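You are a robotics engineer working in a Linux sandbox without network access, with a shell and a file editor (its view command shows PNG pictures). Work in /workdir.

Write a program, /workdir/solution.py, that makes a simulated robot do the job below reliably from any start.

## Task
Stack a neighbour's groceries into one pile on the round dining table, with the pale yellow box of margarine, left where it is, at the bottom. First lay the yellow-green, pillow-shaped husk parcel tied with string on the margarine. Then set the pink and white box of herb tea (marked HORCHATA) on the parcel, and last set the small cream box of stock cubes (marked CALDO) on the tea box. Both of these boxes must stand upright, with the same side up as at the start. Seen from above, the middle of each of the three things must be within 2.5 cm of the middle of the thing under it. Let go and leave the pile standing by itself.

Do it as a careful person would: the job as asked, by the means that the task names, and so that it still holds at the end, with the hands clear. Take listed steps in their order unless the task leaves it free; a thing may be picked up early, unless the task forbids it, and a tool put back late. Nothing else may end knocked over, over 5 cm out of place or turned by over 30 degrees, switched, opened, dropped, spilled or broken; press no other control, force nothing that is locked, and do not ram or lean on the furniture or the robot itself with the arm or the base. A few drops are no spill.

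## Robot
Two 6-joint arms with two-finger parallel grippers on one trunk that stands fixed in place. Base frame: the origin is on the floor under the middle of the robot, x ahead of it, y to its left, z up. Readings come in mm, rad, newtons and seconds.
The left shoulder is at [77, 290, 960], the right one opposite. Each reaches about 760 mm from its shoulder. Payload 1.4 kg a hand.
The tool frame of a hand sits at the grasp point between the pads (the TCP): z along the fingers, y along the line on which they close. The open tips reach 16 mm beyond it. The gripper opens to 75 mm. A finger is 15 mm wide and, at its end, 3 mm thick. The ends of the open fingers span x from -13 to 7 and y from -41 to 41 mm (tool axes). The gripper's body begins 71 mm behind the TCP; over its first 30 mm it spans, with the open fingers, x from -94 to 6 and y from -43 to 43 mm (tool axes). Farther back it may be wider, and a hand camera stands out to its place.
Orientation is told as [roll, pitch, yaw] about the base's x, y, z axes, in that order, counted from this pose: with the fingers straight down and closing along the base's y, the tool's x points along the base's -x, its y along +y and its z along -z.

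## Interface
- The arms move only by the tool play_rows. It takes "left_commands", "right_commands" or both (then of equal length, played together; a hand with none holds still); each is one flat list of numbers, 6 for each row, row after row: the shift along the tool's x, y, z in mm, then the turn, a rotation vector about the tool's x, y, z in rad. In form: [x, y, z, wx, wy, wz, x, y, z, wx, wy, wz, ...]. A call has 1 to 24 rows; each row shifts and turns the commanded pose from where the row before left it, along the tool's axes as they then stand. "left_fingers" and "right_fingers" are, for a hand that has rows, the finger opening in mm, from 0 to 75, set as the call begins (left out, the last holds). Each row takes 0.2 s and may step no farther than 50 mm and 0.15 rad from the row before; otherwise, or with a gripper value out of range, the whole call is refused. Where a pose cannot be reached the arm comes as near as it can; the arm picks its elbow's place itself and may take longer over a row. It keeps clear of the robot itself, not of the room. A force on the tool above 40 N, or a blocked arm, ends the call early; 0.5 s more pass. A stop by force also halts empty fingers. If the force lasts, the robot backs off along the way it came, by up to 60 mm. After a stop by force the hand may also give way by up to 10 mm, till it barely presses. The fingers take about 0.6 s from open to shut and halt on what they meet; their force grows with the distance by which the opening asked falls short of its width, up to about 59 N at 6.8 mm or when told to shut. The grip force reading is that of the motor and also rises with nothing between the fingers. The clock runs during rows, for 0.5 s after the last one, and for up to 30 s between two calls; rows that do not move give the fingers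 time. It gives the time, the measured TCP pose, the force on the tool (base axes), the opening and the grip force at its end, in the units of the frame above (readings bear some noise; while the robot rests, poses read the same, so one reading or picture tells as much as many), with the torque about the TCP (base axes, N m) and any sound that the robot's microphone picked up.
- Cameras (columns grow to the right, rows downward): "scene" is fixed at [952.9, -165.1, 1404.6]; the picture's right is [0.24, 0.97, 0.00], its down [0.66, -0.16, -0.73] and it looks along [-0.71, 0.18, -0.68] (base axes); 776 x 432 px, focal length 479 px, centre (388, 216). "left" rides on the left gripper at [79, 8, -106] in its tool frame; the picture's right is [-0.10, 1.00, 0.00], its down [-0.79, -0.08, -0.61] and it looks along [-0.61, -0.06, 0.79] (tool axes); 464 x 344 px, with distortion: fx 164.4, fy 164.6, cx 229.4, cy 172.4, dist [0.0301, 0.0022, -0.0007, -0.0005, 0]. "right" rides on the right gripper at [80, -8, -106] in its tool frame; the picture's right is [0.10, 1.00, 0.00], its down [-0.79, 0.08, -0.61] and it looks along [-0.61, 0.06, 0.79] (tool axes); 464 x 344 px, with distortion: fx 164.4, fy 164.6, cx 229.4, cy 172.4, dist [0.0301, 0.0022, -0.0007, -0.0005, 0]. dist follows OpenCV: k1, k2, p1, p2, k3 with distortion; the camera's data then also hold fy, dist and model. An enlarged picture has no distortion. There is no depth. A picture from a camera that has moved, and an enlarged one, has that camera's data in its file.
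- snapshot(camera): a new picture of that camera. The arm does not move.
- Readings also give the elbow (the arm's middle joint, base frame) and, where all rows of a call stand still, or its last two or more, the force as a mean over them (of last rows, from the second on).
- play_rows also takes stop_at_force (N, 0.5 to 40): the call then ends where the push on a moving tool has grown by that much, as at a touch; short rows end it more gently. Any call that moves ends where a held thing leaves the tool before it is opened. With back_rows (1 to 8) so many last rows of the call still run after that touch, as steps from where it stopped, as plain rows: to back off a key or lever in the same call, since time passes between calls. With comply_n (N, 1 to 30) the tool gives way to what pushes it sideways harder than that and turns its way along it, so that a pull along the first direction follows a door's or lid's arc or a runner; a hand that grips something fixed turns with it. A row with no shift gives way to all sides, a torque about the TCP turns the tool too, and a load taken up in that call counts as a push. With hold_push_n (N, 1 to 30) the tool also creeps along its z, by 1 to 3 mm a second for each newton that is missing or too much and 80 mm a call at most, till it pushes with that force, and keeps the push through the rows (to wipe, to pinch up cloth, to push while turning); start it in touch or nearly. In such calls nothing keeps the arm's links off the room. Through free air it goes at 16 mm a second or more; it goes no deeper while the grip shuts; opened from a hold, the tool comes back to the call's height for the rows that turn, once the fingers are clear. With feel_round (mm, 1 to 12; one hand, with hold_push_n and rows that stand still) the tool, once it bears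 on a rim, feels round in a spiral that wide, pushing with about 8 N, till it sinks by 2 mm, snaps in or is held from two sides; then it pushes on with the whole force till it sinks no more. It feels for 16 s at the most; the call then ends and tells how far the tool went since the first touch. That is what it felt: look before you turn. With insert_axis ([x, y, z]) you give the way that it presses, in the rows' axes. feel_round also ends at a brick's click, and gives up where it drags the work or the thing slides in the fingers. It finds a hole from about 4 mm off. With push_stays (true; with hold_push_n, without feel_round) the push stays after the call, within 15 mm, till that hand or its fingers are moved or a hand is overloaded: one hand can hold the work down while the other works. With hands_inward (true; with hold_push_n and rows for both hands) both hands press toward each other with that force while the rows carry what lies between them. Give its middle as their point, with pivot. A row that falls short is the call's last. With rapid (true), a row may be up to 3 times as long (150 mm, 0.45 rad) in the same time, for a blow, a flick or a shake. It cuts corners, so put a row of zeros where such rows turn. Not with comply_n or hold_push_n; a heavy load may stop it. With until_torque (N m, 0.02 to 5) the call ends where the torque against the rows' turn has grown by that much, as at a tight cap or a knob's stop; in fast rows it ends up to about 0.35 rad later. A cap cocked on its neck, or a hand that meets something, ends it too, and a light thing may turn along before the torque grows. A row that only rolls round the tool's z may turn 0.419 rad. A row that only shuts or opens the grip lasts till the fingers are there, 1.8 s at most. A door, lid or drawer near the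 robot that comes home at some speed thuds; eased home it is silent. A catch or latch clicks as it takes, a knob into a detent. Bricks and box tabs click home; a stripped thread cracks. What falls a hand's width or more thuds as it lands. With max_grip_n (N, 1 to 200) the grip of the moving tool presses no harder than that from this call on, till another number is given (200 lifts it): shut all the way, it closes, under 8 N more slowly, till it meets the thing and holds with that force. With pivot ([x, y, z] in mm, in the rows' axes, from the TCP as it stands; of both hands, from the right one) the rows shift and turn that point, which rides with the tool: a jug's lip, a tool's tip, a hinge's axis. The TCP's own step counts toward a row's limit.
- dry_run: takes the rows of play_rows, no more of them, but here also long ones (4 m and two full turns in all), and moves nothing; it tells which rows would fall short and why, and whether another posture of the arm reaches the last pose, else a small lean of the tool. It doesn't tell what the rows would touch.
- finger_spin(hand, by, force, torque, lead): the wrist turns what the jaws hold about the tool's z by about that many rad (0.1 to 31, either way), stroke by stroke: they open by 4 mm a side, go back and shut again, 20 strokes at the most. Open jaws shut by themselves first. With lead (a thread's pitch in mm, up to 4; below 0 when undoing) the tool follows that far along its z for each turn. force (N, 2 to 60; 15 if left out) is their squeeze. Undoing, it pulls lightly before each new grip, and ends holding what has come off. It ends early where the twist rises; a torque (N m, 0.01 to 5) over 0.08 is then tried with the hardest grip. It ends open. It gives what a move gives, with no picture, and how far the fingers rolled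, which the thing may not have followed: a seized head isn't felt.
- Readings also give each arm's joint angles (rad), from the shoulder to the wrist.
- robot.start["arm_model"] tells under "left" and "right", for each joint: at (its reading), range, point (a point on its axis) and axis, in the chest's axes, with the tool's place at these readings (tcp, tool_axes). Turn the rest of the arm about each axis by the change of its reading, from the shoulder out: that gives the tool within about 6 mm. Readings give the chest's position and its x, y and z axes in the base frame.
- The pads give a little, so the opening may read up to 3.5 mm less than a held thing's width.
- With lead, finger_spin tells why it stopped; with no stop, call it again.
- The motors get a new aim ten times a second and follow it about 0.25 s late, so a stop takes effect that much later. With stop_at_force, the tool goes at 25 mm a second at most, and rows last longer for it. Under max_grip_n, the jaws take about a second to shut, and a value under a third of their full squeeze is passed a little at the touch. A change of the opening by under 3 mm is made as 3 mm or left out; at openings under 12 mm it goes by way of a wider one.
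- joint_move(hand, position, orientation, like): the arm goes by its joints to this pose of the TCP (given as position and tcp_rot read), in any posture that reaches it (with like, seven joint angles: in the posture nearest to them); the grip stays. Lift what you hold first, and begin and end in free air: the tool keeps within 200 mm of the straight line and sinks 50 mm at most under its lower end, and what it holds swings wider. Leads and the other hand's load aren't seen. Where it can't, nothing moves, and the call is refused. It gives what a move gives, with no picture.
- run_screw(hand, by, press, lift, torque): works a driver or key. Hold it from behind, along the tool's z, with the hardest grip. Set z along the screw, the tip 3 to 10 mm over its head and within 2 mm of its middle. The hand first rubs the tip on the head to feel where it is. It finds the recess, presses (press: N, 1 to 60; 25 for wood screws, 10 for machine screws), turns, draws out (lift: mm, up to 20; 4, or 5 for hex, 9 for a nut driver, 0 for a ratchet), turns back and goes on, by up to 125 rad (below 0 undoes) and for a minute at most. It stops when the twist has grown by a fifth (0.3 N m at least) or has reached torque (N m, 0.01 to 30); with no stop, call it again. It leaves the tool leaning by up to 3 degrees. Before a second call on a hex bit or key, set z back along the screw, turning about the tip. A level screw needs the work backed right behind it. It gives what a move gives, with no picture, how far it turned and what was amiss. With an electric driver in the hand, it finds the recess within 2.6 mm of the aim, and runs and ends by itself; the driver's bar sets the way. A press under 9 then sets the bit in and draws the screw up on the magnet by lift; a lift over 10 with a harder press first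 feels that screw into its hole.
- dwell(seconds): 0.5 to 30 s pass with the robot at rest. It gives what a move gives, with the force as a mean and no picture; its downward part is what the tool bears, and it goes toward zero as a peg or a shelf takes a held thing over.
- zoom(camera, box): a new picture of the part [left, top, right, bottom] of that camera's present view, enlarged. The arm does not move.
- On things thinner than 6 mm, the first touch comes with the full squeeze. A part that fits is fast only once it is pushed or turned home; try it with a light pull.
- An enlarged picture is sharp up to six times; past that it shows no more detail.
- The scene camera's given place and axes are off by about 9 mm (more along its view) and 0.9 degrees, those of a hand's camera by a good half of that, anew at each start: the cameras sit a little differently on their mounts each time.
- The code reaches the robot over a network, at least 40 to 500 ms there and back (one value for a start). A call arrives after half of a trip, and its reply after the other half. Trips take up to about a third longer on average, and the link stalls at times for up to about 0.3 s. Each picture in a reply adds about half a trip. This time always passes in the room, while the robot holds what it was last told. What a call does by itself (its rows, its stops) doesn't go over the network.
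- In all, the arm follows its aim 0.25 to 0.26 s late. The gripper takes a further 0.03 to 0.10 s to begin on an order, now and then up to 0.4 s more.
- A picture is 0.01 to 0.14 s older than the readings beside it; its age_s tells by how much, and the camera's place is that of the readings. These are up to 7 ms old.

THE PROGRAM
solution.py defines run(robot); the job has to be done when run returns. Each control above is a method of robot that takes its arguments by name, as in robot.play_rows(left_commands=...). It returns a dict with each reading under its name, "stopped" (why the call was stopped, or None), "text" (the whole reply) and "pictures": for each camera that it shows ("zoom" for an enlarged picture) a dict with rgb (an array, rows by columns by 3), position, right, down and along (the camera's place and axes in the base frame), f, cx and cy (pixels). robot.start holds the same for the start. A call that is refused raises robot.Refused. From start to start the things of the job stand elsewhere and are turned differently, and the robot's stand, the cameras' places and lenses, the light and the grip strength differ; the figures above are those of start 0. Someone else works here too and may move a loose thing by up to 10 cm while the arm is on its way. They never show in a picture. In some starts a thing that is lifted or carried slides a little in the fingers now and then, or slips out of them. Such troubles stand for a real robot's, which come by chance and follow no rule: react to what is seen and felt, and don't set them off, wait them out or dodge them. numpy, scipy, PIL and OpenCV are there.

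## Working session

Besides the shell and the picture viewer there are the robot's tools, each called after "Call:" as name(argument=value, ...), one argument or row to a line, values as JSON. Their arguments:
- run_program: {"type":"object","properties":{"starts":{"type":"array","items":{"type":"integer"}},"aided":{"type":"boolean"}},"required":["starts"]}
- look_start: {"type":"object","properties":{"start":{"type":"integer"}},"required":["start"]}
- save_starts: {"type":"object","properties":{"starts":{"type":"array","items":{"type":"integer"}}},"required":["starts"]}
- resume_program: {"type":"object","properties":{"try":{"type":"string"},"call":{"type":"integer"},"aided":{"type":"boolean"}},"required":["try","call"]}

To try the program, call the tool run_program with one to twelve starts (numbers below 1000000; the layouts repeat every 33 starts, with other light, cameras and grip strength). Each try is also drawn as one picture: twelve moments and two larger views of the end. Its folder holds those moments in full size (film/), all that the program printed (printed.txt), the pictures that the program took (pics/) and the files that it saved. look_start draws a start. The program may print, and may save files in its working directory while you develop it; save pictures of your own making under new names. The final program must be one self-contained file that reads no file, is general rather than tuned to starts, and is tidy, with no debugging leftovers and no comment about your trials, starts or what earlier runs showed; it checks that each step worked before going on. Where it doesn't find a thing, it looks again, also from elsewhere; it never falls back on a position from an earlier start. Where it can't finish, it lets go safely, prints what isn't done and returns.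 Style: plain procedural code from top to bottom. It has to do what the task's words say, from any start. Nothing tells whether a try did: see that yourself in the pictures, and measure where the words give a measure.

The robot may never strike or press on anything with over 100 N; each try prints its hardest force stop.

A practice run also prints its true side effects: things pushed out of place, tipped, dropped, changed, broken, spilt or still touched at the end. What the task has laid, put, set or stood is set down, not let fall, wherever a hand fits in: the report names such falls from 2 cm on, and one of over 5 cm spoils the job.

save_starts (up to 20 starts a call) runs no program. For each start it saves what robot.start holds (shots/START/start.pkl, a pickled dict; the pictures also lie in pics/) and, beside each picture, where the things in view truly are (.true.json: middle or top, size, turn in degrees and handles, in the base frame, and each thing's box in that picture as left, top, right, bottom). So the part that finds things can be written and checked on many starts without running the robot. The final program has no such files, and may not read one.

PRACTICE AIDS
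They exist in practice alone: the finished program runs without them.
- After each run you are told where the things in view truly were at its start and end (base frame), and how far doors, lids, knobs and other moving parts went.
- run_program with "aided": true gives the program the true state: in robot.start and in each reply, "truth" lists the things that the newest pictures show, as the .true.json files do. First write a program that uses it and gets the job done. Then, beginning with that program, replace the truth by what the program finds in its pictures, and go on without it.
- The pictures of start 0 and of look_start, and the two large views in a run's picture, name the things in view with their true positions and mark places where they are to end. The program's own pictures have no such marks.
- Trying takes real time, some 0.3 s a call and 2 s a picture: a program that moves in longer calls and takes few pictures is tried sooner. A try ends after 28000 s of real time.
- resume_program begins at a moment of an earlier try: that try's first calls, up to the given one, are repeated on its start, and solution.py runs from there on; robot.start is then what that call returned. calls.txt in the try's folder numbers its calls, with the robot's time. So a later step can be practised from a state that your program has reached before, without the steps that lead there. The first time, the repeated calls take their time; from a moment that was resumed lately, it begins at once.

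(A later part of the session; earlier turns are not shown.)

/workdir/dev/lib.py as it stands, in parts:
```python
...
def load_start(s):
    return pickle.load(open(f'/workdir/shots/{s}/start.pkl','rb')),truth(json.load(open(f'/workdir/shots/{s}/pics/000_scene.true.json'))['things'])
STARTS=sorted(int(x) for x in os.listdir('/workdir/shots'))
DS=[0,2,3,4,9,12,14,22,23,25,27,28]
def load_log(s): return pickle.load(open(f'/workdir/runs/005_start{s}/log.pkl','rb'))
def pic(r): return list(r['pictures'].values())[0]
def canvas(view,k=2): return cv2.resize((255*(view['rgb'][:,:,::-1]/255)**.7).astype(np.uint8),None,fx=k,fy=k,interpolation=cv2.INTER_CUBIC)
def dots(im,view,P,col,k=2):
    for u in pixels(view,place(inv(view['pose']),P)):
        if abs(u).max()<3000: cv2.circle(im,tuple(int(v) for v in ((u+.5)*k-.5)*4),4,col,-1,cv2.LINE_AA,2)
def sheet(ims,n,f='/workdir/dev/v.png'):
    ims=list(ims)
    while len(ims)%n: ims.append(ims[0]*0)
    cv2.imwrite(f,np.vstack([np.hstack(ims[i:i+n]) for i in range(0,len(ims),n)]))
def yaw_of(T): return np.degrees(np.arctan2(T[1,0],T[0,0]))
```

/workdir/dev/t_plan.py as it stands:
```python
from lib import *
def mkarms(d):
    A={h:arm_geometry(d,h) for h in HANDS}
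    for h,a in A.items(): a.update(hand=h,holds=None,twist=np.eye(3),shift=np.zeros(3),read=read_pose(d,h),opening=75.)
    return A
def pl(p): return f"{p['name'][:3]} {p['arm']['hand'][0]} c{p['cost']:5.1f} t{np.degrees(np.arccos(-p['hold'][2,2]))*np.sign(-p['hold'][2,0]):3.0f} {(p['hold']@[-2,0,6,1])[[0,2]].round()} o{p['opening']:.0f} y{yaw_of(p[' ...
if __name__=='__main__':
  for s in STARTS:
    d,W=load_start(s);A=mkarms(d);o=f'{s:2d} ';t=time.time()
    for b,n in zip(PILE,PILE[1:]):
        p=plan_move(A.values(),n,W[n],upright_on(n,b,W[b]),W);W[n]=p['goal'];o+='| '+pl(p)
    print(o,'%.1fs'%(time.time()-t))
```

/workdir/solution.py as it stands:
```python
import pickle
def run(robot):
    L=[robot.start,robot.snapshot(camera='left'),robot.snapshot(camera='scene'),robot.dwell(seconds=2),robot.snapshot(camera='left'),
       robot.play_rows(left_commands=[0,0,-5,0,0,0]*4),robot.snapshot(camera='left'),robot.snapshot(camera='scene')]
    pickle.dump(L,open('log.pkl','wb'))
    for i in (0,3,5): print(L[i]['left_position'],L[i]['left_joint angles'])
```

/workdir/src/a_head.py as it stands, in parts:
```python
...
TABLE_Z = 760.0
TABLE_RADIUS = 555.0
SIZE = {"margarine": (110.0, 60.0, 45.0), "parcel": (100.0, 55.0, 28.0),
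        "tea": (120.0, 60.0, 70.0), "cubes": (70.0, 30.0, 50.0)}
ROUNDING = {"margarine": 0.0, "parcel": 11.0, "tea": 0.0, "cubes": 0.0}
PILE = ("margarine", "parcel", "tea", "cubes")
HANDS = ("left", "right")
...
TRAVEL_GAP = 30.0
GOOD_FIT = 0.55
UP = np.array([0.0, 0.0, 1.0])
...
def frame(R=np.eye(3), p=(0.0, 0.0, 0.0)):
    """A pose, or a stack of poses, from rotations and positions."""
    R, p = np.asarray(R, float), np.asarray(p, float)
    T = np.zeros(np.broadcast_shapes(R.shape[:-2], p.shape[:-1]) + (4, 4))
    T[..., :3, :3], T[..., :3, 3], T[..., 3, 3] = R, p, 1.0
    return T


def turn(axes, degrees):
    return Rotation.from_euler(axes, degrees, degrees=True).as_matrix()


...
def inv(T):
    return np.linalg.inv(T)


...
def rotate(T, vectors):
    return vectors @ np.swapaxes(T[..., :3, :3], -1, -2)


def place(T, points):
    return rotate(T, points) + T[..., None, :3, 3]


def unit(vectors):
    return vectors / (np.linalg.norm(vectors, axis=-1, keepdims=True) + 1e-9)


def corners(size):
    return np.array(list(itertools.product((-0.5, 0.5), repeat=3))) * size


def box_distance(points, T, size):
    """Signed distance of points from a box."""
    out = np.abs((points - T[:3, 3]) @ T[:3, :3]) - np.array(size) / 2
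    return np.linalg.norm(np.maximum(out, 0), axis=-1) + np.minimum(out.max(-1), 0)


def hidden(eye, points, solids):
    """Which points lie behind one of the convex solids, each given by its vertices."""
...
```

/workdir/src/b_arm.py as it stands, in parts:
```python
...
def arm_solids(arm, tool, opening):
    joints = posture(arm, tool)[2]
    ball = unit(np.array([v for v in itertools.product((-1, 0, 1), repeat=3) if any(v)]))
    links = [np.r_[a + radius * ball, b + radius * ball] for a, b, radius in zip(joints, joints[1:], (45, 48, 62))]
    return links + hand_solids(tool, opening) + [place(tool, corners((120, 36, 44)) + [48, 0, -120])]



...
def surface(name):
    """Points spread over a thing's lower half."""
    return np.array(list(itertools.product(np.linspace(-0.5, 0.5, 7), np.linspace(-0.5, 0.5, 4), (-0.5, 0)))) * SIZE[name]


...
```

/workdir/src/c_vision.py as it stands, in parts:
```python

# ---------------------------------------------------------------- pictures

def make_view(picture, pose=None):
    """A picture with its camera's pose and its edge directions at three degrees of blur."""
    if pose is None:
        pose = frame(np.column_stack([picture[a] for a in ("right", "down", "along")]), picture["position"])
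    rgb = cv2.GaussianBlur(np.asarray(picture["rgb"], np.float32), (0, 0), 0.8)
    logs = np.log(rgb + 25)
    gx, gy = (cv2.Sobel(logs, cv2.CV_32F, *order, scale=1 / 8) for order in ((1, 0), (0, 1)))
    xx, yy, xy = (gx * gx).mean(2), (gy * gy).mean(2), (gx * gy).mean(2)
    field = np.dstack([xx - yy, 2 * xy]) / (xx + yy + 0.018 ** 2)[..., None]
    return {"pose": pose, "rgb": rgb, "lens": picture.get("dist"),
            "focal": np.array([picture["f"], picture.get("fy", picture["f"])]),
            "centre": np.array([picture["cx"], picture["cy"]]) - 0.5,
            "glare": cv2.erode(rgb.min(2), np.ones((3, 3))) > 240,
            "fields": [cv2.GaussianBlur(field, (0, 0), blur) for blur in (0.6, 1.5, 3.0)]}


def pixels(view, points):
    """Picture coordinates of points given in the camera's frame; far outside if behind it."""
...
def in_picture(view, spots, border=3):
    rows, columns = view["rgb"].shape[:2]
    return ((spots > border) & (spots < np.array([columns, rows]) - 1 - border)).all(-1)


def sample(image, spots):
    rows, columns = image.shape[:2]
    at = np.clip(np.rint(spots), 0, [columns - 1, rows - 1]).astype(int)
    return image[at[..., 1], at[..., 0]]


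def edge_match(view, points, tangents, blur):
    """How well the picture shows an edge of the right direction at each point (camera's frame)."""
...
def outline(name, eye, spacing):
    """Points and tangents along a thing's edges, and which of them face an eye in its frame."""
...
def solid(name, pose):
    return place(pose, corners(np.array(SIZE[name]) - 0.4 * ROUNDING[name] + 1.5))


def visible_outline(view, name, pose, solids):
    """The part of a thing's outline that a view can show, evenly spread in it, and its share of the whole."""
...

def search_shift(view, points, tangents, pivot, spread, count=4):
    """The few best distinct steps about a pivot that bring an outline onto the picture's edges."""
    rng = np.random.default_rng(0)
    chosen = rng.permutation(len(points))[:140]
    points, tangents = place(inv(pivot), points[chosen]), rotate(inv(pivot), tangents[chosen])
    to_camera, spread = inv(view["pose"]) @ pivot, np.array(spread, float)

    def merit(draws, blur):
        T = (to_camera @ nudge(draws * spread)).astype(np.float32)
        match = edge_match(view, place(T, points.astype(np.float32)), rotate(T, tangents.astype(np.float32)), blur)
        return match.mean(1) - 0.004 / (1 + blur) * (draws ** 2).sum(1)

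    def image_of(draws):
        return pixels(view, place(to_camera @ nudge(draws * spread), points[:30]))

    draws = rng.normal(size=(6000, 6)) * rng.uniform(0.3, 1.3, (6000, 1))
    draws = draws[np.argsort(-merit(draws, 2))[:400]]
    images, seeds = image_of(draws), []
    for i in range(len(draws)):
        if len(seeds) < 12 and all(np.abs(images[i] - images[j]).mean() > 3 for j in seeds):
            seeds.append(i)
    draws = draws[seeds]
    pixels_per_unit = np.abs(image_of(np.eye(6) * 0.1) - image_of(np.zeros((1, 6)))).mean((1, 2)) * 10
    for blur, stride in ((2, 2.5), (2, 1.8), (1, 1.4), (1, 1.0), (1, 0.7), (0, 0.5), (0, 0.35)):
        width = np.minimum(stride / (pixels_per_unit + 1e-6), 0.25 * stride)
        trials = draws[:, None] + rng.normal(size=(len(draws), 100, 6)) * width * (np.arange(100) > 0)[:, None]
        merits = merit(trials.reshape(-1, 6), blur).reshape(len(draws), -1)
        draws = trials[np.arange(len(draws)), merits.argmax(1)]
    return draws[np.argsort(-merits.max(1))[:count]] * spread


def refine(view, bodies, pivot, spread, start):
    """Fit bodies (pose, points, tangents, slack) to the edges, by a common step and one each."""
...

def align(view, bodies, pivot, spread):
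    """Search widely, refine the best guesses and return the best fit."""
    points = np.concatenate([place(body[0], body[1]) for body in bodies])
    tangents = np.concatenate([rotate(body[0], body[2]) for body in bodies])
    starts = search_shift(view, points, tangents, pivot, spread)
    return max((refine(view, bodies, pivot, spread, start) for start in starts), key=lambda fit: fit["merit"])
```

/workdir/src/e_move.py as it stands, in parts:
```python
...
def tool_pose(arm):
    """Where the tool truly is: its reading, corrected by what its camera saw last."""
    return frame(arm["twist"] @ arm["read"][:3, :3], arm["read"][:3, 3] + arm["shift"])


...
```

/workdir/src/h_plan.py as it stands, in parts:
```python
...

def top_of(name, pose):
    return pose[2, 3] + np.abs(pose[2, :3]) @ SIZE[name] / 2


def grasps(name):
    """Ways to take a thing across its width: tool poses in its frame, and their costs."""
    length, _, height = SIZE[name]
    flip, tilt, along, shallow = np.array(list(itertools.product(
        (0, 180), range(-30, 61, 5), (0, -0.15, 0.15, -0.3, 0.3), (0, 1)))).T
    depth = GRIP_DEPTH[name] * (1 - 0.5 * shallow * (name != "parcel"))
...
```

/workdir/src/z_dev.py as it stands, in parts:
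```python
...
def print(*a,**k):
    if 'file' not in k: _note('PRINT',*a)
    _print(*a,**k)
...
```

```bash
cd /workdir; cat > src/d_find.py <<'EOF'


# ---------------------------------------------------------------- finding things anywhere in a picture

def colour_misfit(view, name, pose, solids):
    """How far the yellowness and redness of the faces shown of a thing are from its own; 0 to 1."""
    eye, size = view["pose"][:3, 3], np.array(SIZE[name])
    inside = np.array(list(itertools.product(np.linspace(-0.4, 0.4, 9), repeat=2)))
    points = []
    for axis, side in itertools.product(range(3), (-1, 1)):
        face = place(pose, np.roll(np.c_[np.full(len(inside), side / 2), inside], axis, 1) * size)
        if unit(eye - face.mean(0)) @ pose[:3, axis] * side > 0.2:
            points.append(face)
    points = np.concatenate(points)
    spots = pixels(view, place(inv(view["pose"]), points))
    colours = sample(view["rgb"], spots[in_picture(view, spots) & ~hidden(eye, points, solids)])
    colours = colours[colours.max(1) < 250]
    if len(colours) < 10:
        return 0.1
    red, green, blue = (np.log(colours + 8) - view["cast"]).mean(0)
    usual, scatter = TINT[name]
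    deviation = np.linalg.norm((np.array([green - blue, red - green]) - usual) / scatter)
    return min(1.0, 0.12 * max(0.0, deviation - 1.7))


def brighter_than(view, share):
    brightness = cv2.dilate(view["rgb"].max(2), np.ones((3, 3)))
    return brightness > share * np.percentile(brightness, 99.5)


def guesses(view, name, rest, spots, solids, count):
    """The likeliest poses of a thing that lies turned by rest with its foot on one of the spots."""
    eye, to_camera = view["pose"][:3, 3], inv(view["pose"])
    size, bright = np.abs(rest) @ SIZE[name], brighter_than(view, 0.5)
    tops = spots + size[2] * UP
    shown = pixels(view, place(to_camera, tops))
    tops = tops[sample(bright, shown) & in_picture(view, shown)]
    tops = tops[~hidden(eye, tops, solids)]
    if len(tops) == 0:
        return []
    blur = 1 if view["focal"][0] < 0.9 * np.linalg.norm(tops.mean(0) - eye) else 2
    face = np.array(list(itertools.product((-0.3, 0.3), (-0.25, 0.25), (0,)))) * size
    poses, merits = [], []
    for yaw in np.arange(0, 180, 7.5):
        R = turn("z", yaw)
        filled = sample(bright, pixels(view, place(to_camera, tops[:, None] + face @ R.T))).mean(1)
        T = frame(R @ rest, tops[filled > 0.7] - size[2] / 2 * UP)
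        seen = (to_camera @ T).astype(np.float32)
        points, tangents, facing = outline(name, inv(seen)[:, :3, 3], 18.0)
        used = facing.any(0)
        match = edge_match(view, place(seen, points[:, used]), rotate(seen, tangents[used]), blur)
        poses.append(T)
        merits.append((match * facing[:, used]).sum(1) / facing.sum(1))
    poses, merits, best = np.concatenate(poses), np.concatenate(merits), []
    while len(best) < count and (merits > 0.1).any():
        best.append(poses[merits.argmax()])
        merits[np.linalg.norm(poses[:, :2, 3] - best[-1][:2, 3], axis=1) < 15] = 0
    return best


def grid(middle, reach, step):
    """Level points within reach of a middle."""
    offsets = np.stack(np.meshgrid(*2 * [np.arange(-reach, reach + 1, step)], 0.0), -1).reshape(-1, 3)
    return middle + offsets[np.linalg.norm(offsets, axis=1) <= reach]


def search(view, name, things, solids, rests):
    """The best match for a thing on the table or on top of another thing: (likeness, pose)."""
    solids = solids + [solid(other, pose) for other, pose in things.items()]
    floors = [(grid(WORK_AREA, 520, 4), 10)]
    floors += [(grid([*pose[:2, 3], top_of(other, pose)], 48, 4), 2) for other, pose in things.items()]
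    best = 0.0, None
    for rest, (spots, count) in itertools.product(rests, floors):
        for other, pose in things.items():
            spots = spots[box_distance(spots + 14 * UP, pose, SIZE[other]) > 12]
        for pose in guesses(view, name, rest, spots, solids, count):
            points, tangents, share = visible_outline(view, name, pose, solids)
            if share < 0.3 or colour_misfit(view, name, pose, solids) > 0.5:
                continue
            fit = align(view, [(pose, points, tangents, np.zeros(6))], frame(p=pose[:3, 3]), [3, 3, 0, 0, 0, 3], 300)
            pose = fit["common"] @ pose
            likeness = fit["support"][0] - colour_misfit(view, name, pose, solids) - 0.15 * (1 - share)
            inside = place(pose, 0.8 * surface(name))
            if likeness > best[0] and all(box_distance(inside, things[o], SIZE[o]).min() > 0 for o in things):
                best = likeness, pose
    return best


def find_table(view, things):
    """The middle of the round table's top, from its rim."""
    known = np.array([pose[:3, 3] for pose in things.values()])
    middles = grid([*known.mean(0)[:2], TABLE_Z], TABLE_RADIUS, 8)
    middles = middles[(np.linalg.norm(middles[:, None] - known, axis=2) < TABLE_RADIUS - 20).all(1)]
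    spokes = turn("z", np.arange(0, 360, 2.0)[:, None])
    to_camera = inv(view["pose"])
    rims = place(to_camera, middles[:, None] + TABLE_RADIUS * spokes[:, :, 0])
    return middles[edge_match(view, rims, rotate(to_camera, spokes[:, :, 1]), 2).sum(1).argmax()]
EOF
python - <<'EOF'
p='/workdir/src/c_vision.py';s=open(p).read()
s=s.replace("def search_shift(view, points, tangents, pivot, spread, count=4):","def search_shift(view, points, tangents, pivot, spread, effort):")
s=s.replace("rng.normal(size=(6000, 6)) * rng.uniform(0.3, 1.3, (6000, 1))","rng.normal(size=(effort, 6)) * rng.uniform(0.3, 1.3, (effort, 1))")
s=s.replace("if len(seeds) < 12 and","if len(seeds) < 2 + effort // 600 and")
s=s.replace("np.argsort(-merits.max(1))[:count]]","np.argsort(-merits.max(1))[:1 + effort // 2000]]")
s=s.replace("def align(view, bodies, pivot, spread):","def align(view, bodies, pivot, spread, effort=6000):")
s=s.replace("search_shift(view, points, tangents, pivot, spread)","search_shift(view, points, tangents, pivot, spread, effort)")
s=s.replace('''            "glare":''','''            "cast": np.median(np.log((rgb + 8) / (rgb[..., 1:2] + 8)), axis=(0, 1)),
            "glare":''')
open(p,'w').write(s)
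p='/workdir/src/a_head.py';s=open(p).read()
s=s.replace('PILE = (','''# Yellowness and redness of the things (logarithms of colour ratios): usual values and their scatter.
TINT = {"margarine": ((0.19, 0.035), (0.04, 0.02)), "parcel": ((0.35, -0.005), (0.05, 0.018)),
        "tea": ((-0.015, 0.11), (0.03, 0.03)), "cubes": ((0.11, 0.055), (0.04, 0.02))}
PILE = (''')
s=s.replace("TABLE_RADIUS = 555.0\n","TABLE_RADIUS = 555.0\nWORK_AREA = np.array([450.0, 0.0, TABLE_Z])\n")
s=s.replace('''def box_distance''','''def top_of(name, pose):
    return pose[2, 3] + np.abs(pose[2, :3]) @ SIZE[name] / 2


def foot_of(name, pose):
    return 2 * pose[2, 3] - top_of(name, pose)


def box_distance''')
open(p,'w').write(s)
p='/workdir/src/h_plan.py';s=open(p).read()
s=s.replace('''def top_of(name, pose):
    return pose[2, 3] + np.abs(pose[2, :3]) @ SIZE[name] / 2


''','')
open(p,'w').write(s)
EOF
cat > src/g_survey.py <<'EOF'


# ---------------------------------------------------------------- the scene camera

def scene_view(job, around=None):
    """A new picture of the scene camera, enlarged round the given points if there are any."""
    robot, picture = job["robot"], None
    if around is not None:
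        spots = pixels(job["scene"], place(inv(job["scene"]["pose"]), around))
        rows, columns = job["scene"]["rgb"].shape[:2]
        box = np.clip(np.r_[spots.min(0), spots.max(0)], 0, [columns, rows, columns, rows]).astype(int)
        if (box[2:] - box[:2]).min() > 30:
            picture = robot.zoom(camera="scene", box=box.tolist())["pictures"]["zoom"]
    view = make_view(picture or robot.snapshot(camera="scene")["pictures"]["scene"])
    view["pose"] = job["scene_error"] @ view["pose"]
    view["cast"] = job["scene"]["cast"]
    return view


def both_arms(job):
    return [part for arm in job["arms"].values() for part in arm_solids(arm, tool_pose(arm), arm["opening"])]


def carried_by(things, name):
    """The things that rest on a thing."""
    return [other for other, pose in things.items()
            if abs(foot_of(other, pose) - top_of(name, things[name])) < 8
            and box_distance(pose[:3, 3] * [1, 1, 0] + things[name][2, 3] * UP, things[name], SIZE[name]) < 10]


def bodies_in(view, job, solids, least_share):
    """The known things that a view shows enough of, with how far each may be from its pose."""
    things, bodies = job["things"], {}
    for name, pose in things.items():
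        others = [solid(other, things[other]) for other in things if other != name]
        points, tangents, share = visible_outline(view, name, pose, solids + others)
        if share > least_share:
            upright = np.abs(pose[2, :3])
            bodies[name] = pose, points, tangents, job["doubt"][name] * np.r_[1 - upright, 0.6 * upright].round(2)
    return bodies


def confirm(job, view, spread):
    """Fit the known things to a scene picture, and forget those that are plainly not there."""
    things, doubt, solids = job["things"], job["doubt"], both_arms(job)
    for name, (pose, points, tangents, _) in bodies_in(view, job, solids, 0.3).items():
        if doubt[name] > SURE:
            fit = align(view, [(pose, points, tangents, np.zeros(6))], frame(p=pose[:3, 3]),
                        doubt[name] * np.array([1, 1, 0, 0, 0, 0.6]), 2000)
            things[name] = fit["common"] @ pose
    for _ in range(2):
        bodies = bodies_in(view, job, solids, 0.3)
        if not bodies:
            return
        fit = refine(view, list(bodies.values()), view["pose"], spread, np.zeros(6))
        view["pose"] = inv(fit["common"]) @ view["pose"]
        job["scene_error"] = inv(fit["common"]) @ job["scene_error"]
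        things.update(zip(bodies, fit["poses"]))
    for name, support in sorted(zip(bodies, fit["support"]), key=lambda item: -things[item[0]][2, 3]):
        if support > GOOD_FIT or carried_by(things, name):
            doubt[name] = min(doubt[name], SURE)
        else:
            del things[name]


def find_missing(job, view, solids, least_likeness):
    """Search a picture for the things whose place isn't known."""
    things = job["things"]
    for name in ("parcel", "margarine", "tea", "cubes"):
        if name not in things:
            likeness, pose = search(view, name, things, solids, [np.eye(3)])
            if likeness > least_likeness:
                things[name], job["doubt"][name] = pose, 5.0
    return len(things) == len(PILE)


def scan_scene(job):
    """Check, and where needed find, the things in the scene camera's pictures."""
    things = job["things"]

    def close_up(margin):
        if not things:
            return scene_view(job)
        return scene_view(job, np.concatenate([place(things[name], corners(np.add(SIZE[name], [margin, margin, 20])))
                                               for name in things]))

    if things:
        confirm(job, close_up(50), STEADY)
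    for margin, least_likeness in ((None, 0.66), (260, 0.55), (None, 0.55)):
        if len(things) < len(PILE):
            view, known = close_up(margin) if margin else scene_view(job), len(things)
            find_missing(job, view, both_arms(job), least_likeness)
            if len(things) > known:
                confirm(job, close_up(50), STEADY if job["scene_set"] else [9, 9, 14, 0.6, 0.6, 0.6])
    job["scene_set"] |= len(things) > 2
EOF
sed -i 's/^GOOD_FIT = 0.55/GOOD_FIT = 0.5\nSURE = 1.5\nSTEADY = [1, 1, 1, 0.1, 0.1, 0.1]/' src/a_head.py
cd dev; cat > t_survey.py <<'EOF'
from lib import *
from t_plan import mkarms
import multiprocessing as mp
def fakezoom(p,box):
    l,t,r,b=box;k=min(776/(r-l),776/(b-t),6);im=cv2.resize(np.asarray(p['rgb'])[t:b,l:r],None,fx=k,fy=k,interpolation=cv2.INTER_CUBIC)
    return dict(p,rgb=im,f=p['f']*k,cx=(p['cx']-l)*k,cy=(p['cy']-t)*k)
def one(s):
    d,W=load_start(s);Z=None
    if s in DS: L=load_log(s);d=L[0][3];Z=pic(L[1][3])
    class R:
        n=0
        def snapshot(s,camera): return d
        def zoom(s,camera,box):
            R.n+=1
            return {'pictures':{'zoom':Z or fakezoom(d['pictures']['scene'],box)}}
    job=dict(robot=R(),arms=mkarms(d),things={},doubt={},scene=make_view(d['pictures']['scene']),scene_error=np.eye(4),scene_set=False);t=time.time()
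    scan_scene(job);T=job['things'];o=f'{s:2d}{"z" if Z else " "} n{R.n} '
    E=np.array([(T[k]-W[k])[:2,3] for k in T]);P=np.array([W[k][:2,3] for k in T]);P-=P.mean(0);m=E.mean(0)
    a=(P[:,0]*E[:,1]-P[:,1]*E[:,0]).sum()/(P**2).sum();res=E-m-a*P[:,::-1]*[-1,1]
    o+=f'common {m} {np.degrees(a):4.1f} '+' '.join(f'{k[0]} {np.linalg.norm(r):.1f}/{(yaw_of(T[k])-yaw_of(W[k])-np.degrees(a)+90)%180-90:.1f}' for k,r in zip(T,res))+''.join(' MISS '+k for k in PILE if k not in T)
    v=scene_view(job);c=find_table(v,T);im=canvas(v,1);dots(im,v,c+TABLE_RADIUS*turn('z',np.arange(0,360,2.)[:,None])[:,:,0],(0,0,255),1)
    cv2.putText(im,str(s),(5,25),0,.8,(0,255,255),2)
    return o+f' table {c[:2]} {time.time()-t:.0f}s',cv2.resize(im,None,fx=.5,fy=.5,interpolation=cv2.INTER_AREA)
if __name__=='__main__':
    ims=[]
    for o,im in mp.Pool(2).imap(one,[int(x) for x in sys.argv[1:]] or STARTS): print(o,flush=True);ims.append(im)
    sheet(ims,5)
EOF
OMP_NUM_THREADS=1 python t_survey.py
```

```text
 0z n1 common [ 2.6 -6.3]  0.1 p 0.3/0.1 m 0.3/0.1 t 0.3/0.0 c 0.1/-0.0 table [799.9 229.2] 26s
 1  n1 common [-4.7 -9.7]  0.0 p 2.8/0.1 m 0.3/-0.1 t 2.4/-0.1 c 0.7/0.0 table [695.8 189.6] 22s
 2z n1 common [12.2  9.5] -0.2 p 0.5/-0.0 m 0.1/-0.3 t 0.3/-0.3 c 0.2/-0.3 table [780.2 210.5] 23s
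 3z n1 common [ 3.2 19. ] -1.5 p 1.6/0.5 m 1.3/0.0 t 2.0/0.1 c 0.9/0.1 table [771.5 276.2] 14s
 4z n1 common [-13.7  -3.4]  0.6 p 0.2/-0.0 m 0.2/0.2 t 0.5/-0.0 c 0.4/-0.1 table [746.8 272.8] 26s
 5  n1 common [ 6.8 -8.3] -0.1 p 0.3/-0.0 m 0.3/0.0 t 0.4/0.1 c 0.2/-0.3 table [737.1 152.2] 16s
 6  n1 common [-8.   6.3]  0.3 p 1.4/-0.1 m 1.2/-0.1 t 2.3/-0.3 c 0.4/0.4 table [751.5 279.3] 20s
 8  n1 common [-14.  -12.6]  0.0 p 0.8/-0.1 m 0.6/-0.2 t 1.1/-0.0 c 0.2/0.1 table [714.8 151.9] 24s
 9z n1 common [ 6.  18.7] -0.7 p 1.3/0.1 m 0.5/0.4 t 1.2/0.0 c 0.4/-0.1 table [769.8 289.7] 18s
10  n1 common [-11.3   6.9] -0.2 p 0.6/-0.0 m 1.1/0.3 t 1.5/-0.0 c 0.4/0.8 table [687.4 271.9] 16s
11  n1 common [18.5 -3. ]  0.2 p 2.1/0.1 m 0.6/-0.4 t 2.4/-0.3 c 0.3/0.1 table [746.5 233.5] 21s
12z n1 common [4.8 7.8]  0.5 p 0.2/-0.2 m 0.4/0.3 t 0.5/0.1 c 0.7/0.0 table [767.1 212.3] 6s
13  n1 common [ -4.5 -13.7]  0.4 p 0.7/-0.1 m 0.7/-0.3 t 0.8/0.0 c 0.4/0.0 table [752.  188.3] 13s
14z n3 common [-23.4  -0.4]  0.3 p 1.4/0.0 m 0.0/-0.1 t 1.3/-0.1 c 0.2/0.2 table [ 654.1 -100.9] 21s
15  n3 common [ 3.6 -8.8] -0.3 p 1.0/0.1 m 1.2/0.2 t 1.0/0.2 c 1.4/0.2 table [698.1 186.9] 21s
16  n3 common [  5.9 -26.8]  0.4 p 0.6/-0.4 m 0.7/-0.0 c 0.6/-0.5 t 0.6/-0.0 table [735.4 205.4] 24s
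17  n1 common [-7.3 -3.1] -0.0 p 1.4/0.1 m 0.5/-0.4 t 1.2/0.0 c 0.5/0.1 table [ 823.5 -103.1] 12s
18  n3 common [ 2.4 13. ] -0.5 m 1.8/0.5 t 1.5/0.1 c 2.0/-0.0 MISS parcel table [723.8 239.3] 24s
19  n1 common [3.4 6.4] -1.6 p 2.5/0.1 m 1.1/-0.4 t 3.5/0.1 c 0.1/-0.0 table [708.2 266.1] 22s
20  n1 common [2.6 2.7] -0.1 p 0.3/-0.1 m 0.5/-0.4 t 0.1/0.0 c 0.3/0.1 table [731.6 239.2] 10s
21  n1 common [-2.7  9.5] -0.4 p 1.9/-0.1 m 0.9/-0.2 t 1.8/-0.1 c 1.0/-0.4 table [806.8 237.5] 27s
22z n1 common [10.2 19.8]  0.4 p 2.9/0.3 m 0.6/0.4 t 3.0/0.4 c 0.5/-0.1 table [726.2 274.3] 15s
23z n3 common [ -8.4 -24.3]  0.2 p 0.9/-0.1 m 0.1/0.2 c 0.3/0.1 t 1.3/-0.1 table [691.8 238.9] 20s
24  n1 common [-15.3   8.7]  0.5 p 0.4/-0.2 m 0.3/-0.2 t 0.2/-0.1 c 0.5/-0.1 table [709.7 247.7] 14s
25z n1 common [  9.3 -10.3]  0.2 p 3.1/-0.2 m 1.8/-0.3 t 3.8/-0.1 c 1.1/-0.5 table [811.8 223.5] 21s
26  n1 common [-7.9 11.4] -0.2 p 0.4/0.2 m 0.1/0.6 t 0.1/-0.1 c 0.5/0.2 table [723.8 247.4] 23s
27z n1 common [  1.3 -13.7]  0.5 p 1.0/-0.1 m 0.5/0.3 t 1.3/0.0 c 0.2/-0.1 table [ 685.8 -268.5] 10s
28z n3 common [-2.4  5.7] -0.2 p 1.8/0.2 m 0.6/0.1 t 1.5/0.1 c 0.9/0.3 table [729.6 305.7] 23s
29  n1 common [-25.1  11.7] -0.6 p 0.7/-0.0 m 0.3/-0.5 t 1.2/-0.1 c 0.5/0.2 table [666.9 282.9] 23s
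30  n1 common [2.2 5.9] -0.6 p 1.0/-0.1 m 0.3/-0.5 t 0.7/-0.1 c 0.1/-0.1 table [700.9 273.4] 15s
31  n1 common [  6.8 -12.6]  1.0 p 1.5/0.2 m 2.1/-0.2 t 3.1/-0.0 c 0.4/0.4 table [733.  296.9] 13s
32  n1 common [5.5 2.8]  0.1 p 1.5/0.1 m 1.0/0.1 t 2.7/-0.3 c 0.5/-0.2 table [698.5 276. ] 18s
```

```bash
cd /workdir && ls && cat build.sh && wc -l src/*.py
```

```text
__pycache__
build.sh
dev
pics
runs
shots
solution.py
src
start0
#!/bin/bash
# build.sh [final]: concatenate the parts; without "final" the dev tail is appended
cd /workdir
if [ "$1" = final ]; then cat src/[a-y]_*.py > solution.py; else cat src/[a-z]_*.py > solution.py; fi
python -m py_compile solution.py && wc -l solution.py
  111 src/a_head.py
  100 src/b_arm.py
  200 src/c_vision.py
   97 src/d_find.py
   91 src/e_move.py
   63 src/f_sight.py
   95 src/g_survey.py
   61 src/h_plan.py
   95 src/k_job.py
   75 src/z_dev.py
  988 total
```

```bash
cd /workdir && cat src/a_head.py src/b_arm.py
```

```text
"""Stack the parcel, the tea box and the stock cubes on the margarine.

The things are found by fitting their outlines to the scene camera's pictures. Since the arms'
readings are off, every grip and every set-down is steered by the hand's own camera.
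Poses are 4 x 4 matrices in the base frame; lengths are in mm, angles in degrees unless noted.
"""
import itertools

import cv2
import numpy as np
from scipy.optimize import least_squares
from scipy.spatial import ConvexHull
from scipy.spatial.transform import Rotation

TABLE_Z = 760.0
TABLE_RADIUS = 555.0
WORK_AREA = np.array([450.0, 0.0, TABLE_Z])
SIZE = {"margarine": (110.0, 60.0, 45.0), "parcel": (100.0, 55.0, 28.0),
        "tea": (120.0, 60.0, 70.0), "cubes": (70.0, 30.0, 50.0)}
ROUNDING = {"margarine": 0.0, "parcel": 11.0, "tea": 0.0, "cubes": 0.0}
# Yellowness and redness of the things (logarithms of colour ratios): usual values and their scatter.
TINT = {"margarine": ((0.19, 0.035), (0.04, 0.02)), "parcel": ((0.35, -0.005), (0.05, 0.018)),
        "tea": ((-0.015, 0.11), (0.03, 0.03)), "cubes": ((0.11, 0.055), (0.04, 0.02))}
PILE = ("margarine", "parcel", "tea", "cubes")
HANDS = ("left", "right")
OPEN = 75.0
GRIP_FORCE = {"parcel": 5.0, "tea": 9.0, "cubes": 9.0}
GRIP_DEPTH = {"parcel": 12.0, "tea": 22.0, "cubes": 20.0}
TRAVEL_GAP = 30.0
GOOD_FIT = 0.5
SURE = 1.5
STEADY = [1, 1, 1, 0.1, 0.1, 0.1]
UP = np.array([0.0, 0.0, 1.0])
FINGERS_DOWN = np.diag([-1.0, 1.0, -1.0])


# ---------------------------------------------------------------- poses and solids

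def frame(R=np.eye(3), p=(0.0, 0.0, 0.0)):
    """A pose, or a stack of poses, from rotations and positions."""
    R, p = np.asarray(R, float), np.asarray(p, float)
    T = np.zeros(np.broadcast_shapes(R.shape[:-2], p.shape[:-1]) + (4, 4))
    T[..., :3, :3], T[..., :3, 3], T[..., 3, 3] = R, p, 1.0
    return T


def turn(axes, degrees):
    return Rotation.from_euler(axes, degrees, degrees=True).as_matrix()


def nudge(step):
    """The pose for a shift and a rotation vector in degrees, six numbers in all."""
    step = np.asarray(step, float)
    return frame(Rotation.from_rotvec(step[..., 3:], degrees=True).as_matrix(), step[..., :3])


def step_of(T):
    return np.r_[T[:3, 3], Rotation.from_matrix(T[:3, :3]).as_rotvec(degrees=True)]


def inv(T):
    return np.linalg.inv(T)


def raised(T, height):
    return frame(p=np.multiply.outer(height, UP)) @ T


def rotate(T, vectors):
    return vectors @ np.swapaxes(T[..., :3, :3], -1, -2)


def place(T, points):
    return rotate(T, points) + T[..., None, :3, 3]


def unit(vectors):
    return vectors / (np.linalg.norm(vectors, axis=-1, keepdims=True) + 1e-9)


def corners(size):
    return np.array(list(itertools.product((-0.5, 0.5), repeat=3))) * size


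def top_of(name, pose):
    return pose[2, 3] + np.abs(pose[2, :3]) @ SIZE[name] / 2


def foot_of(name, pose):
    return 2 * pose[2, 3] - top_of(name, pose)


def box_distance(points, T, size):
    """Signed distance of points from a box."""
    out = np.abs((points - T[:3, 3]) @ T[:3, :3]) - np.array(size) / 2
    return np.linalg.norm(np.maximum(out, 0), axis=-1) + np.minimum(out.max(-1), 0)


def hidden(eye, points, solids):
    """Which points lie behind one of the convex solids, each given by its vertices."""
    result = np.zeros(points.shape[:-1], bool)
    for vertices in solids:
        planes = np.unique(ConvexHull(vertices).equations.round(5), axis=0)
        outside = planes[:, :3] @ eye + planes[:, 3]
        slope = (points - eye) @ planes[:, :3].T
        crossing = -outside / np.where(slope == 0, 1e-9, slope)
        enter = np.where(slope < 0, crossing, 0).max(-1)
        leave = np.where(slope < 0, 1, crossing).min(-1)
        result |= np.maximum(enter, 0) < np.minimum(leave, 1)
    return result


# ---------------------------------------------------------------- the arm and the hand

# The edge of an open finger as its camera sees it, from the inner base round the tip (tool axes).
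FINGER_EDGE = np.array([[-41.2, 37.5, -36.2], [-16.6, 37.5, 0.8], [-4.1, 37.5, 14.2], [6.4, 37.3, 13.5],
                        [7.4, 39.6, 13.0], [8.2, 43.8, -15.0], [8.5, 51.2, -33.1], [9.7, 58.2, -53.5]])
STAND = frame(p=(45.0, 0.0, 815.0)), (200.0, 870.0, 70.0)


def read_pose(reply, hand):
    return frame(turn("xyz", np.degrees(reply[hand + "_tcp_rot"])) @ FINGERS_DOWN, reply[hand + "_position"])


def arm_geometry(start, hand):
    """Link lengths and angle limits of an arm, from the robot's own model."""
    model = start["arm_model"][hand]
    point, axis = np.array(model["point"]) + start["chest position"], np.array(model["axis"])
    tool = frame(np.array(model["tool_axes"]).T, np.add(model["tcp"], start["chest position"]))
    wrist = point[6] + axis[6] * ((point[5] - point[6]) @ axis[6])
    arm = {"base": np.r_[point[0, :2], point[1, 2]], "offset": np.linalg.norm((point[1] - point[0])[:2]),
           "upper": np.linalg.norm(point[3] - point[1]), "fore": np.linalg.norm(point[4] - point[3]),
           "neck": np.linalg.norm(wrist - point[4]), "wrist": place(inv(tool), wrist[None])}
    angles = posture(arm, tool)[0]
    side = np.array([-np.sin(angles[0]), np.cos(angles[0]), 0])
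    joints = [0, 1, 3, 4, 5, 6]
    sense = np.sign((axis[joints] * [UP, side, side, side, np.cross(tool[:3, 2], side), tool[:3, 2]]).sum(1))
    travel = np.array(model["range"])[joints] - np.array(model["at"])[joints, None]
    arm["limits"] = np.sort(angles[:, None] + sense[:, None] * travel, axis=1)
    return arm


def posture(arm, tool):
    """Joint angles (rad), the reach to spare, and shoulder, elbow, neck and wrist for tool poses."""
    wrist = place(tool, arm["wrist"])[..., 0, :]
    offset, fingers = wrist - arm["base"], tool[..., :3, 2]
    swing = np.arctan2(offset[..., 1], offset[..., 0])
    out = np.stack([np.cos(swing), np.sin(swing), 0 * swing], -1)

    def direction(from_vertical):
        return out * np.sin(from_vertical)[..., None] + UP * np.cos(from_vertical)[..., None]

    lean = np.arcsin(np.clip((fingers * np.cross(UP, out)).sum(-1), -1, 1))
    pitch = np.arctan2((fingers * out).sum(-1), fingers[..., 2]) % (2 * np.pi)
    shoulder, neck = arm["base"] + arm["offset"] * out, wrist - arm["neck"] * direction(pitch)
    span, upper, fore = np.linalg.norm(neck - shoulder, axis=-1), arm["upper"], arm["fore"]
    bend = np.arccos(np.clip((span ** 2 - upper ** 2 - fore ** 2) / (2 * upper * fore), -1, 1))
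    rise = (np.arctan2(((neck - shoulder) * out).sum(-1), (neck - shoulder)[..., 2])
            - np.arctan2(fore * np.sin(bend), upper + fore * np.cos(bend)))
    hinge = direction(pitch + np.pi / 2)
    roll = np.arctan2(-(tool[..., :3, 1] * hinge).sum(-1), (tool[..., :3, 0] * hinge).sum(-1))
    return (np.stack([swing, rise, bend, pitch - rise - bend, lean, roll], -1), upper + fore - span,
            np.stack([shoulder, shoulder + upper * direction(rise), neck, wrist], -2))


def reach_margin(arm, tool):
    """How far tool poses are from the arm's limits, in mm; negative when out of reach."""
    angles, spare, _ = posture(arm, tool)
    room = np.minimum(angles - arm["limits"][:, 0], arm["limits"][:, 1] - angles).min(-1)
    return np.minimum(spare, 150 * room)


def hand_solids(tool, opening):
    """The two fingers and the gripper's body as convex solids."""
    finger = np.array([[-7, -1, 16], [9, -1, 16], [-7, 5, 16], [9, 5, 16], [-22, -1, 0],
                       [-70, -1, -65], [11, -1, -65], [-70, 26, -65], [11, 26, -65]]) + [0, opening / 2, 0]
    body = corners((108, 2 * max(46, opening / 2 + 26), 150)) + [-42, 0, -135]
    return [place(tool, part) for part in (finger, finger * [1, -1, 1], body)]


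def arm_solids(arm, tool, opening):
    joints = posture(arm, tool)[2]
    ball = unit(np.array([v for v in itertools.product((-1, 0, 1), repeat=3) if any(v)]))
    links = [np.r_[a + radius * ball, b + radius * ball] for a, b, radius in zip(joints, joints[1:], (45, 48, 62))]
    return links + hand_solids(tool, opening) + [place(tool, corners((120, 36, 44)) + [48, 0, -120])]



def hand_balls(opening):
    """The hand as balls (x, y, z, radius) in the tool's frame; the fingers' ones have no radius."""
    balls = [(x, side * (opening / 2 + 3 + 0.27 * back), 16 - back, 0)
             for back in (0, 10, 22, 36, 50, 64, 78) for side in (-1, 1)
             for x in np.linspace(-13 - 0.9 * back, 7, 2 + back // 25)]
    half = max(45, opening / 2 + 24) - 12
    balls += [(x, y, -76, 12) for x in np.linspace(-82, -4, 5) for y in np.linspace(-half, half, 6)]
    balls += [(-44, 0, -120, 36), (-44, 0, -150, 40), (-44, 0, -180, 50), (87, 0, -116, 22)]
    return np.array(balls + [(x, 0, -122, 9) for x in (10, 30, 50, 70)], float)


def surface(name):
    """Points spread over a thing's lower half."""
    return np.array(list(itertools.product(np.linspace(-0.5, 0.5, 7), np.linspace(-0.5, 0.5, 4), (-0.5, 0)))) * SIZE[name]


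def clearance(tool, balls, things):
    """The least distance of the balls, at tool poses, from the things, the table and the robot's stand."""
    points = place(tool, balls[:, :3])
    room = np.minimum(points[..., 2] - TABLE_Z + 20 * (balls[:, 3] == 0), box_distance(points, *STAND))
    for name, pose in things.items():
        room = np.minimum(room, box_distance(points, pose, np.array(SIZE[name]) - 2 * ROUNDING[name]) - ROUNDING[name])
    return (room - balls[:, 3]).min(-1)
```

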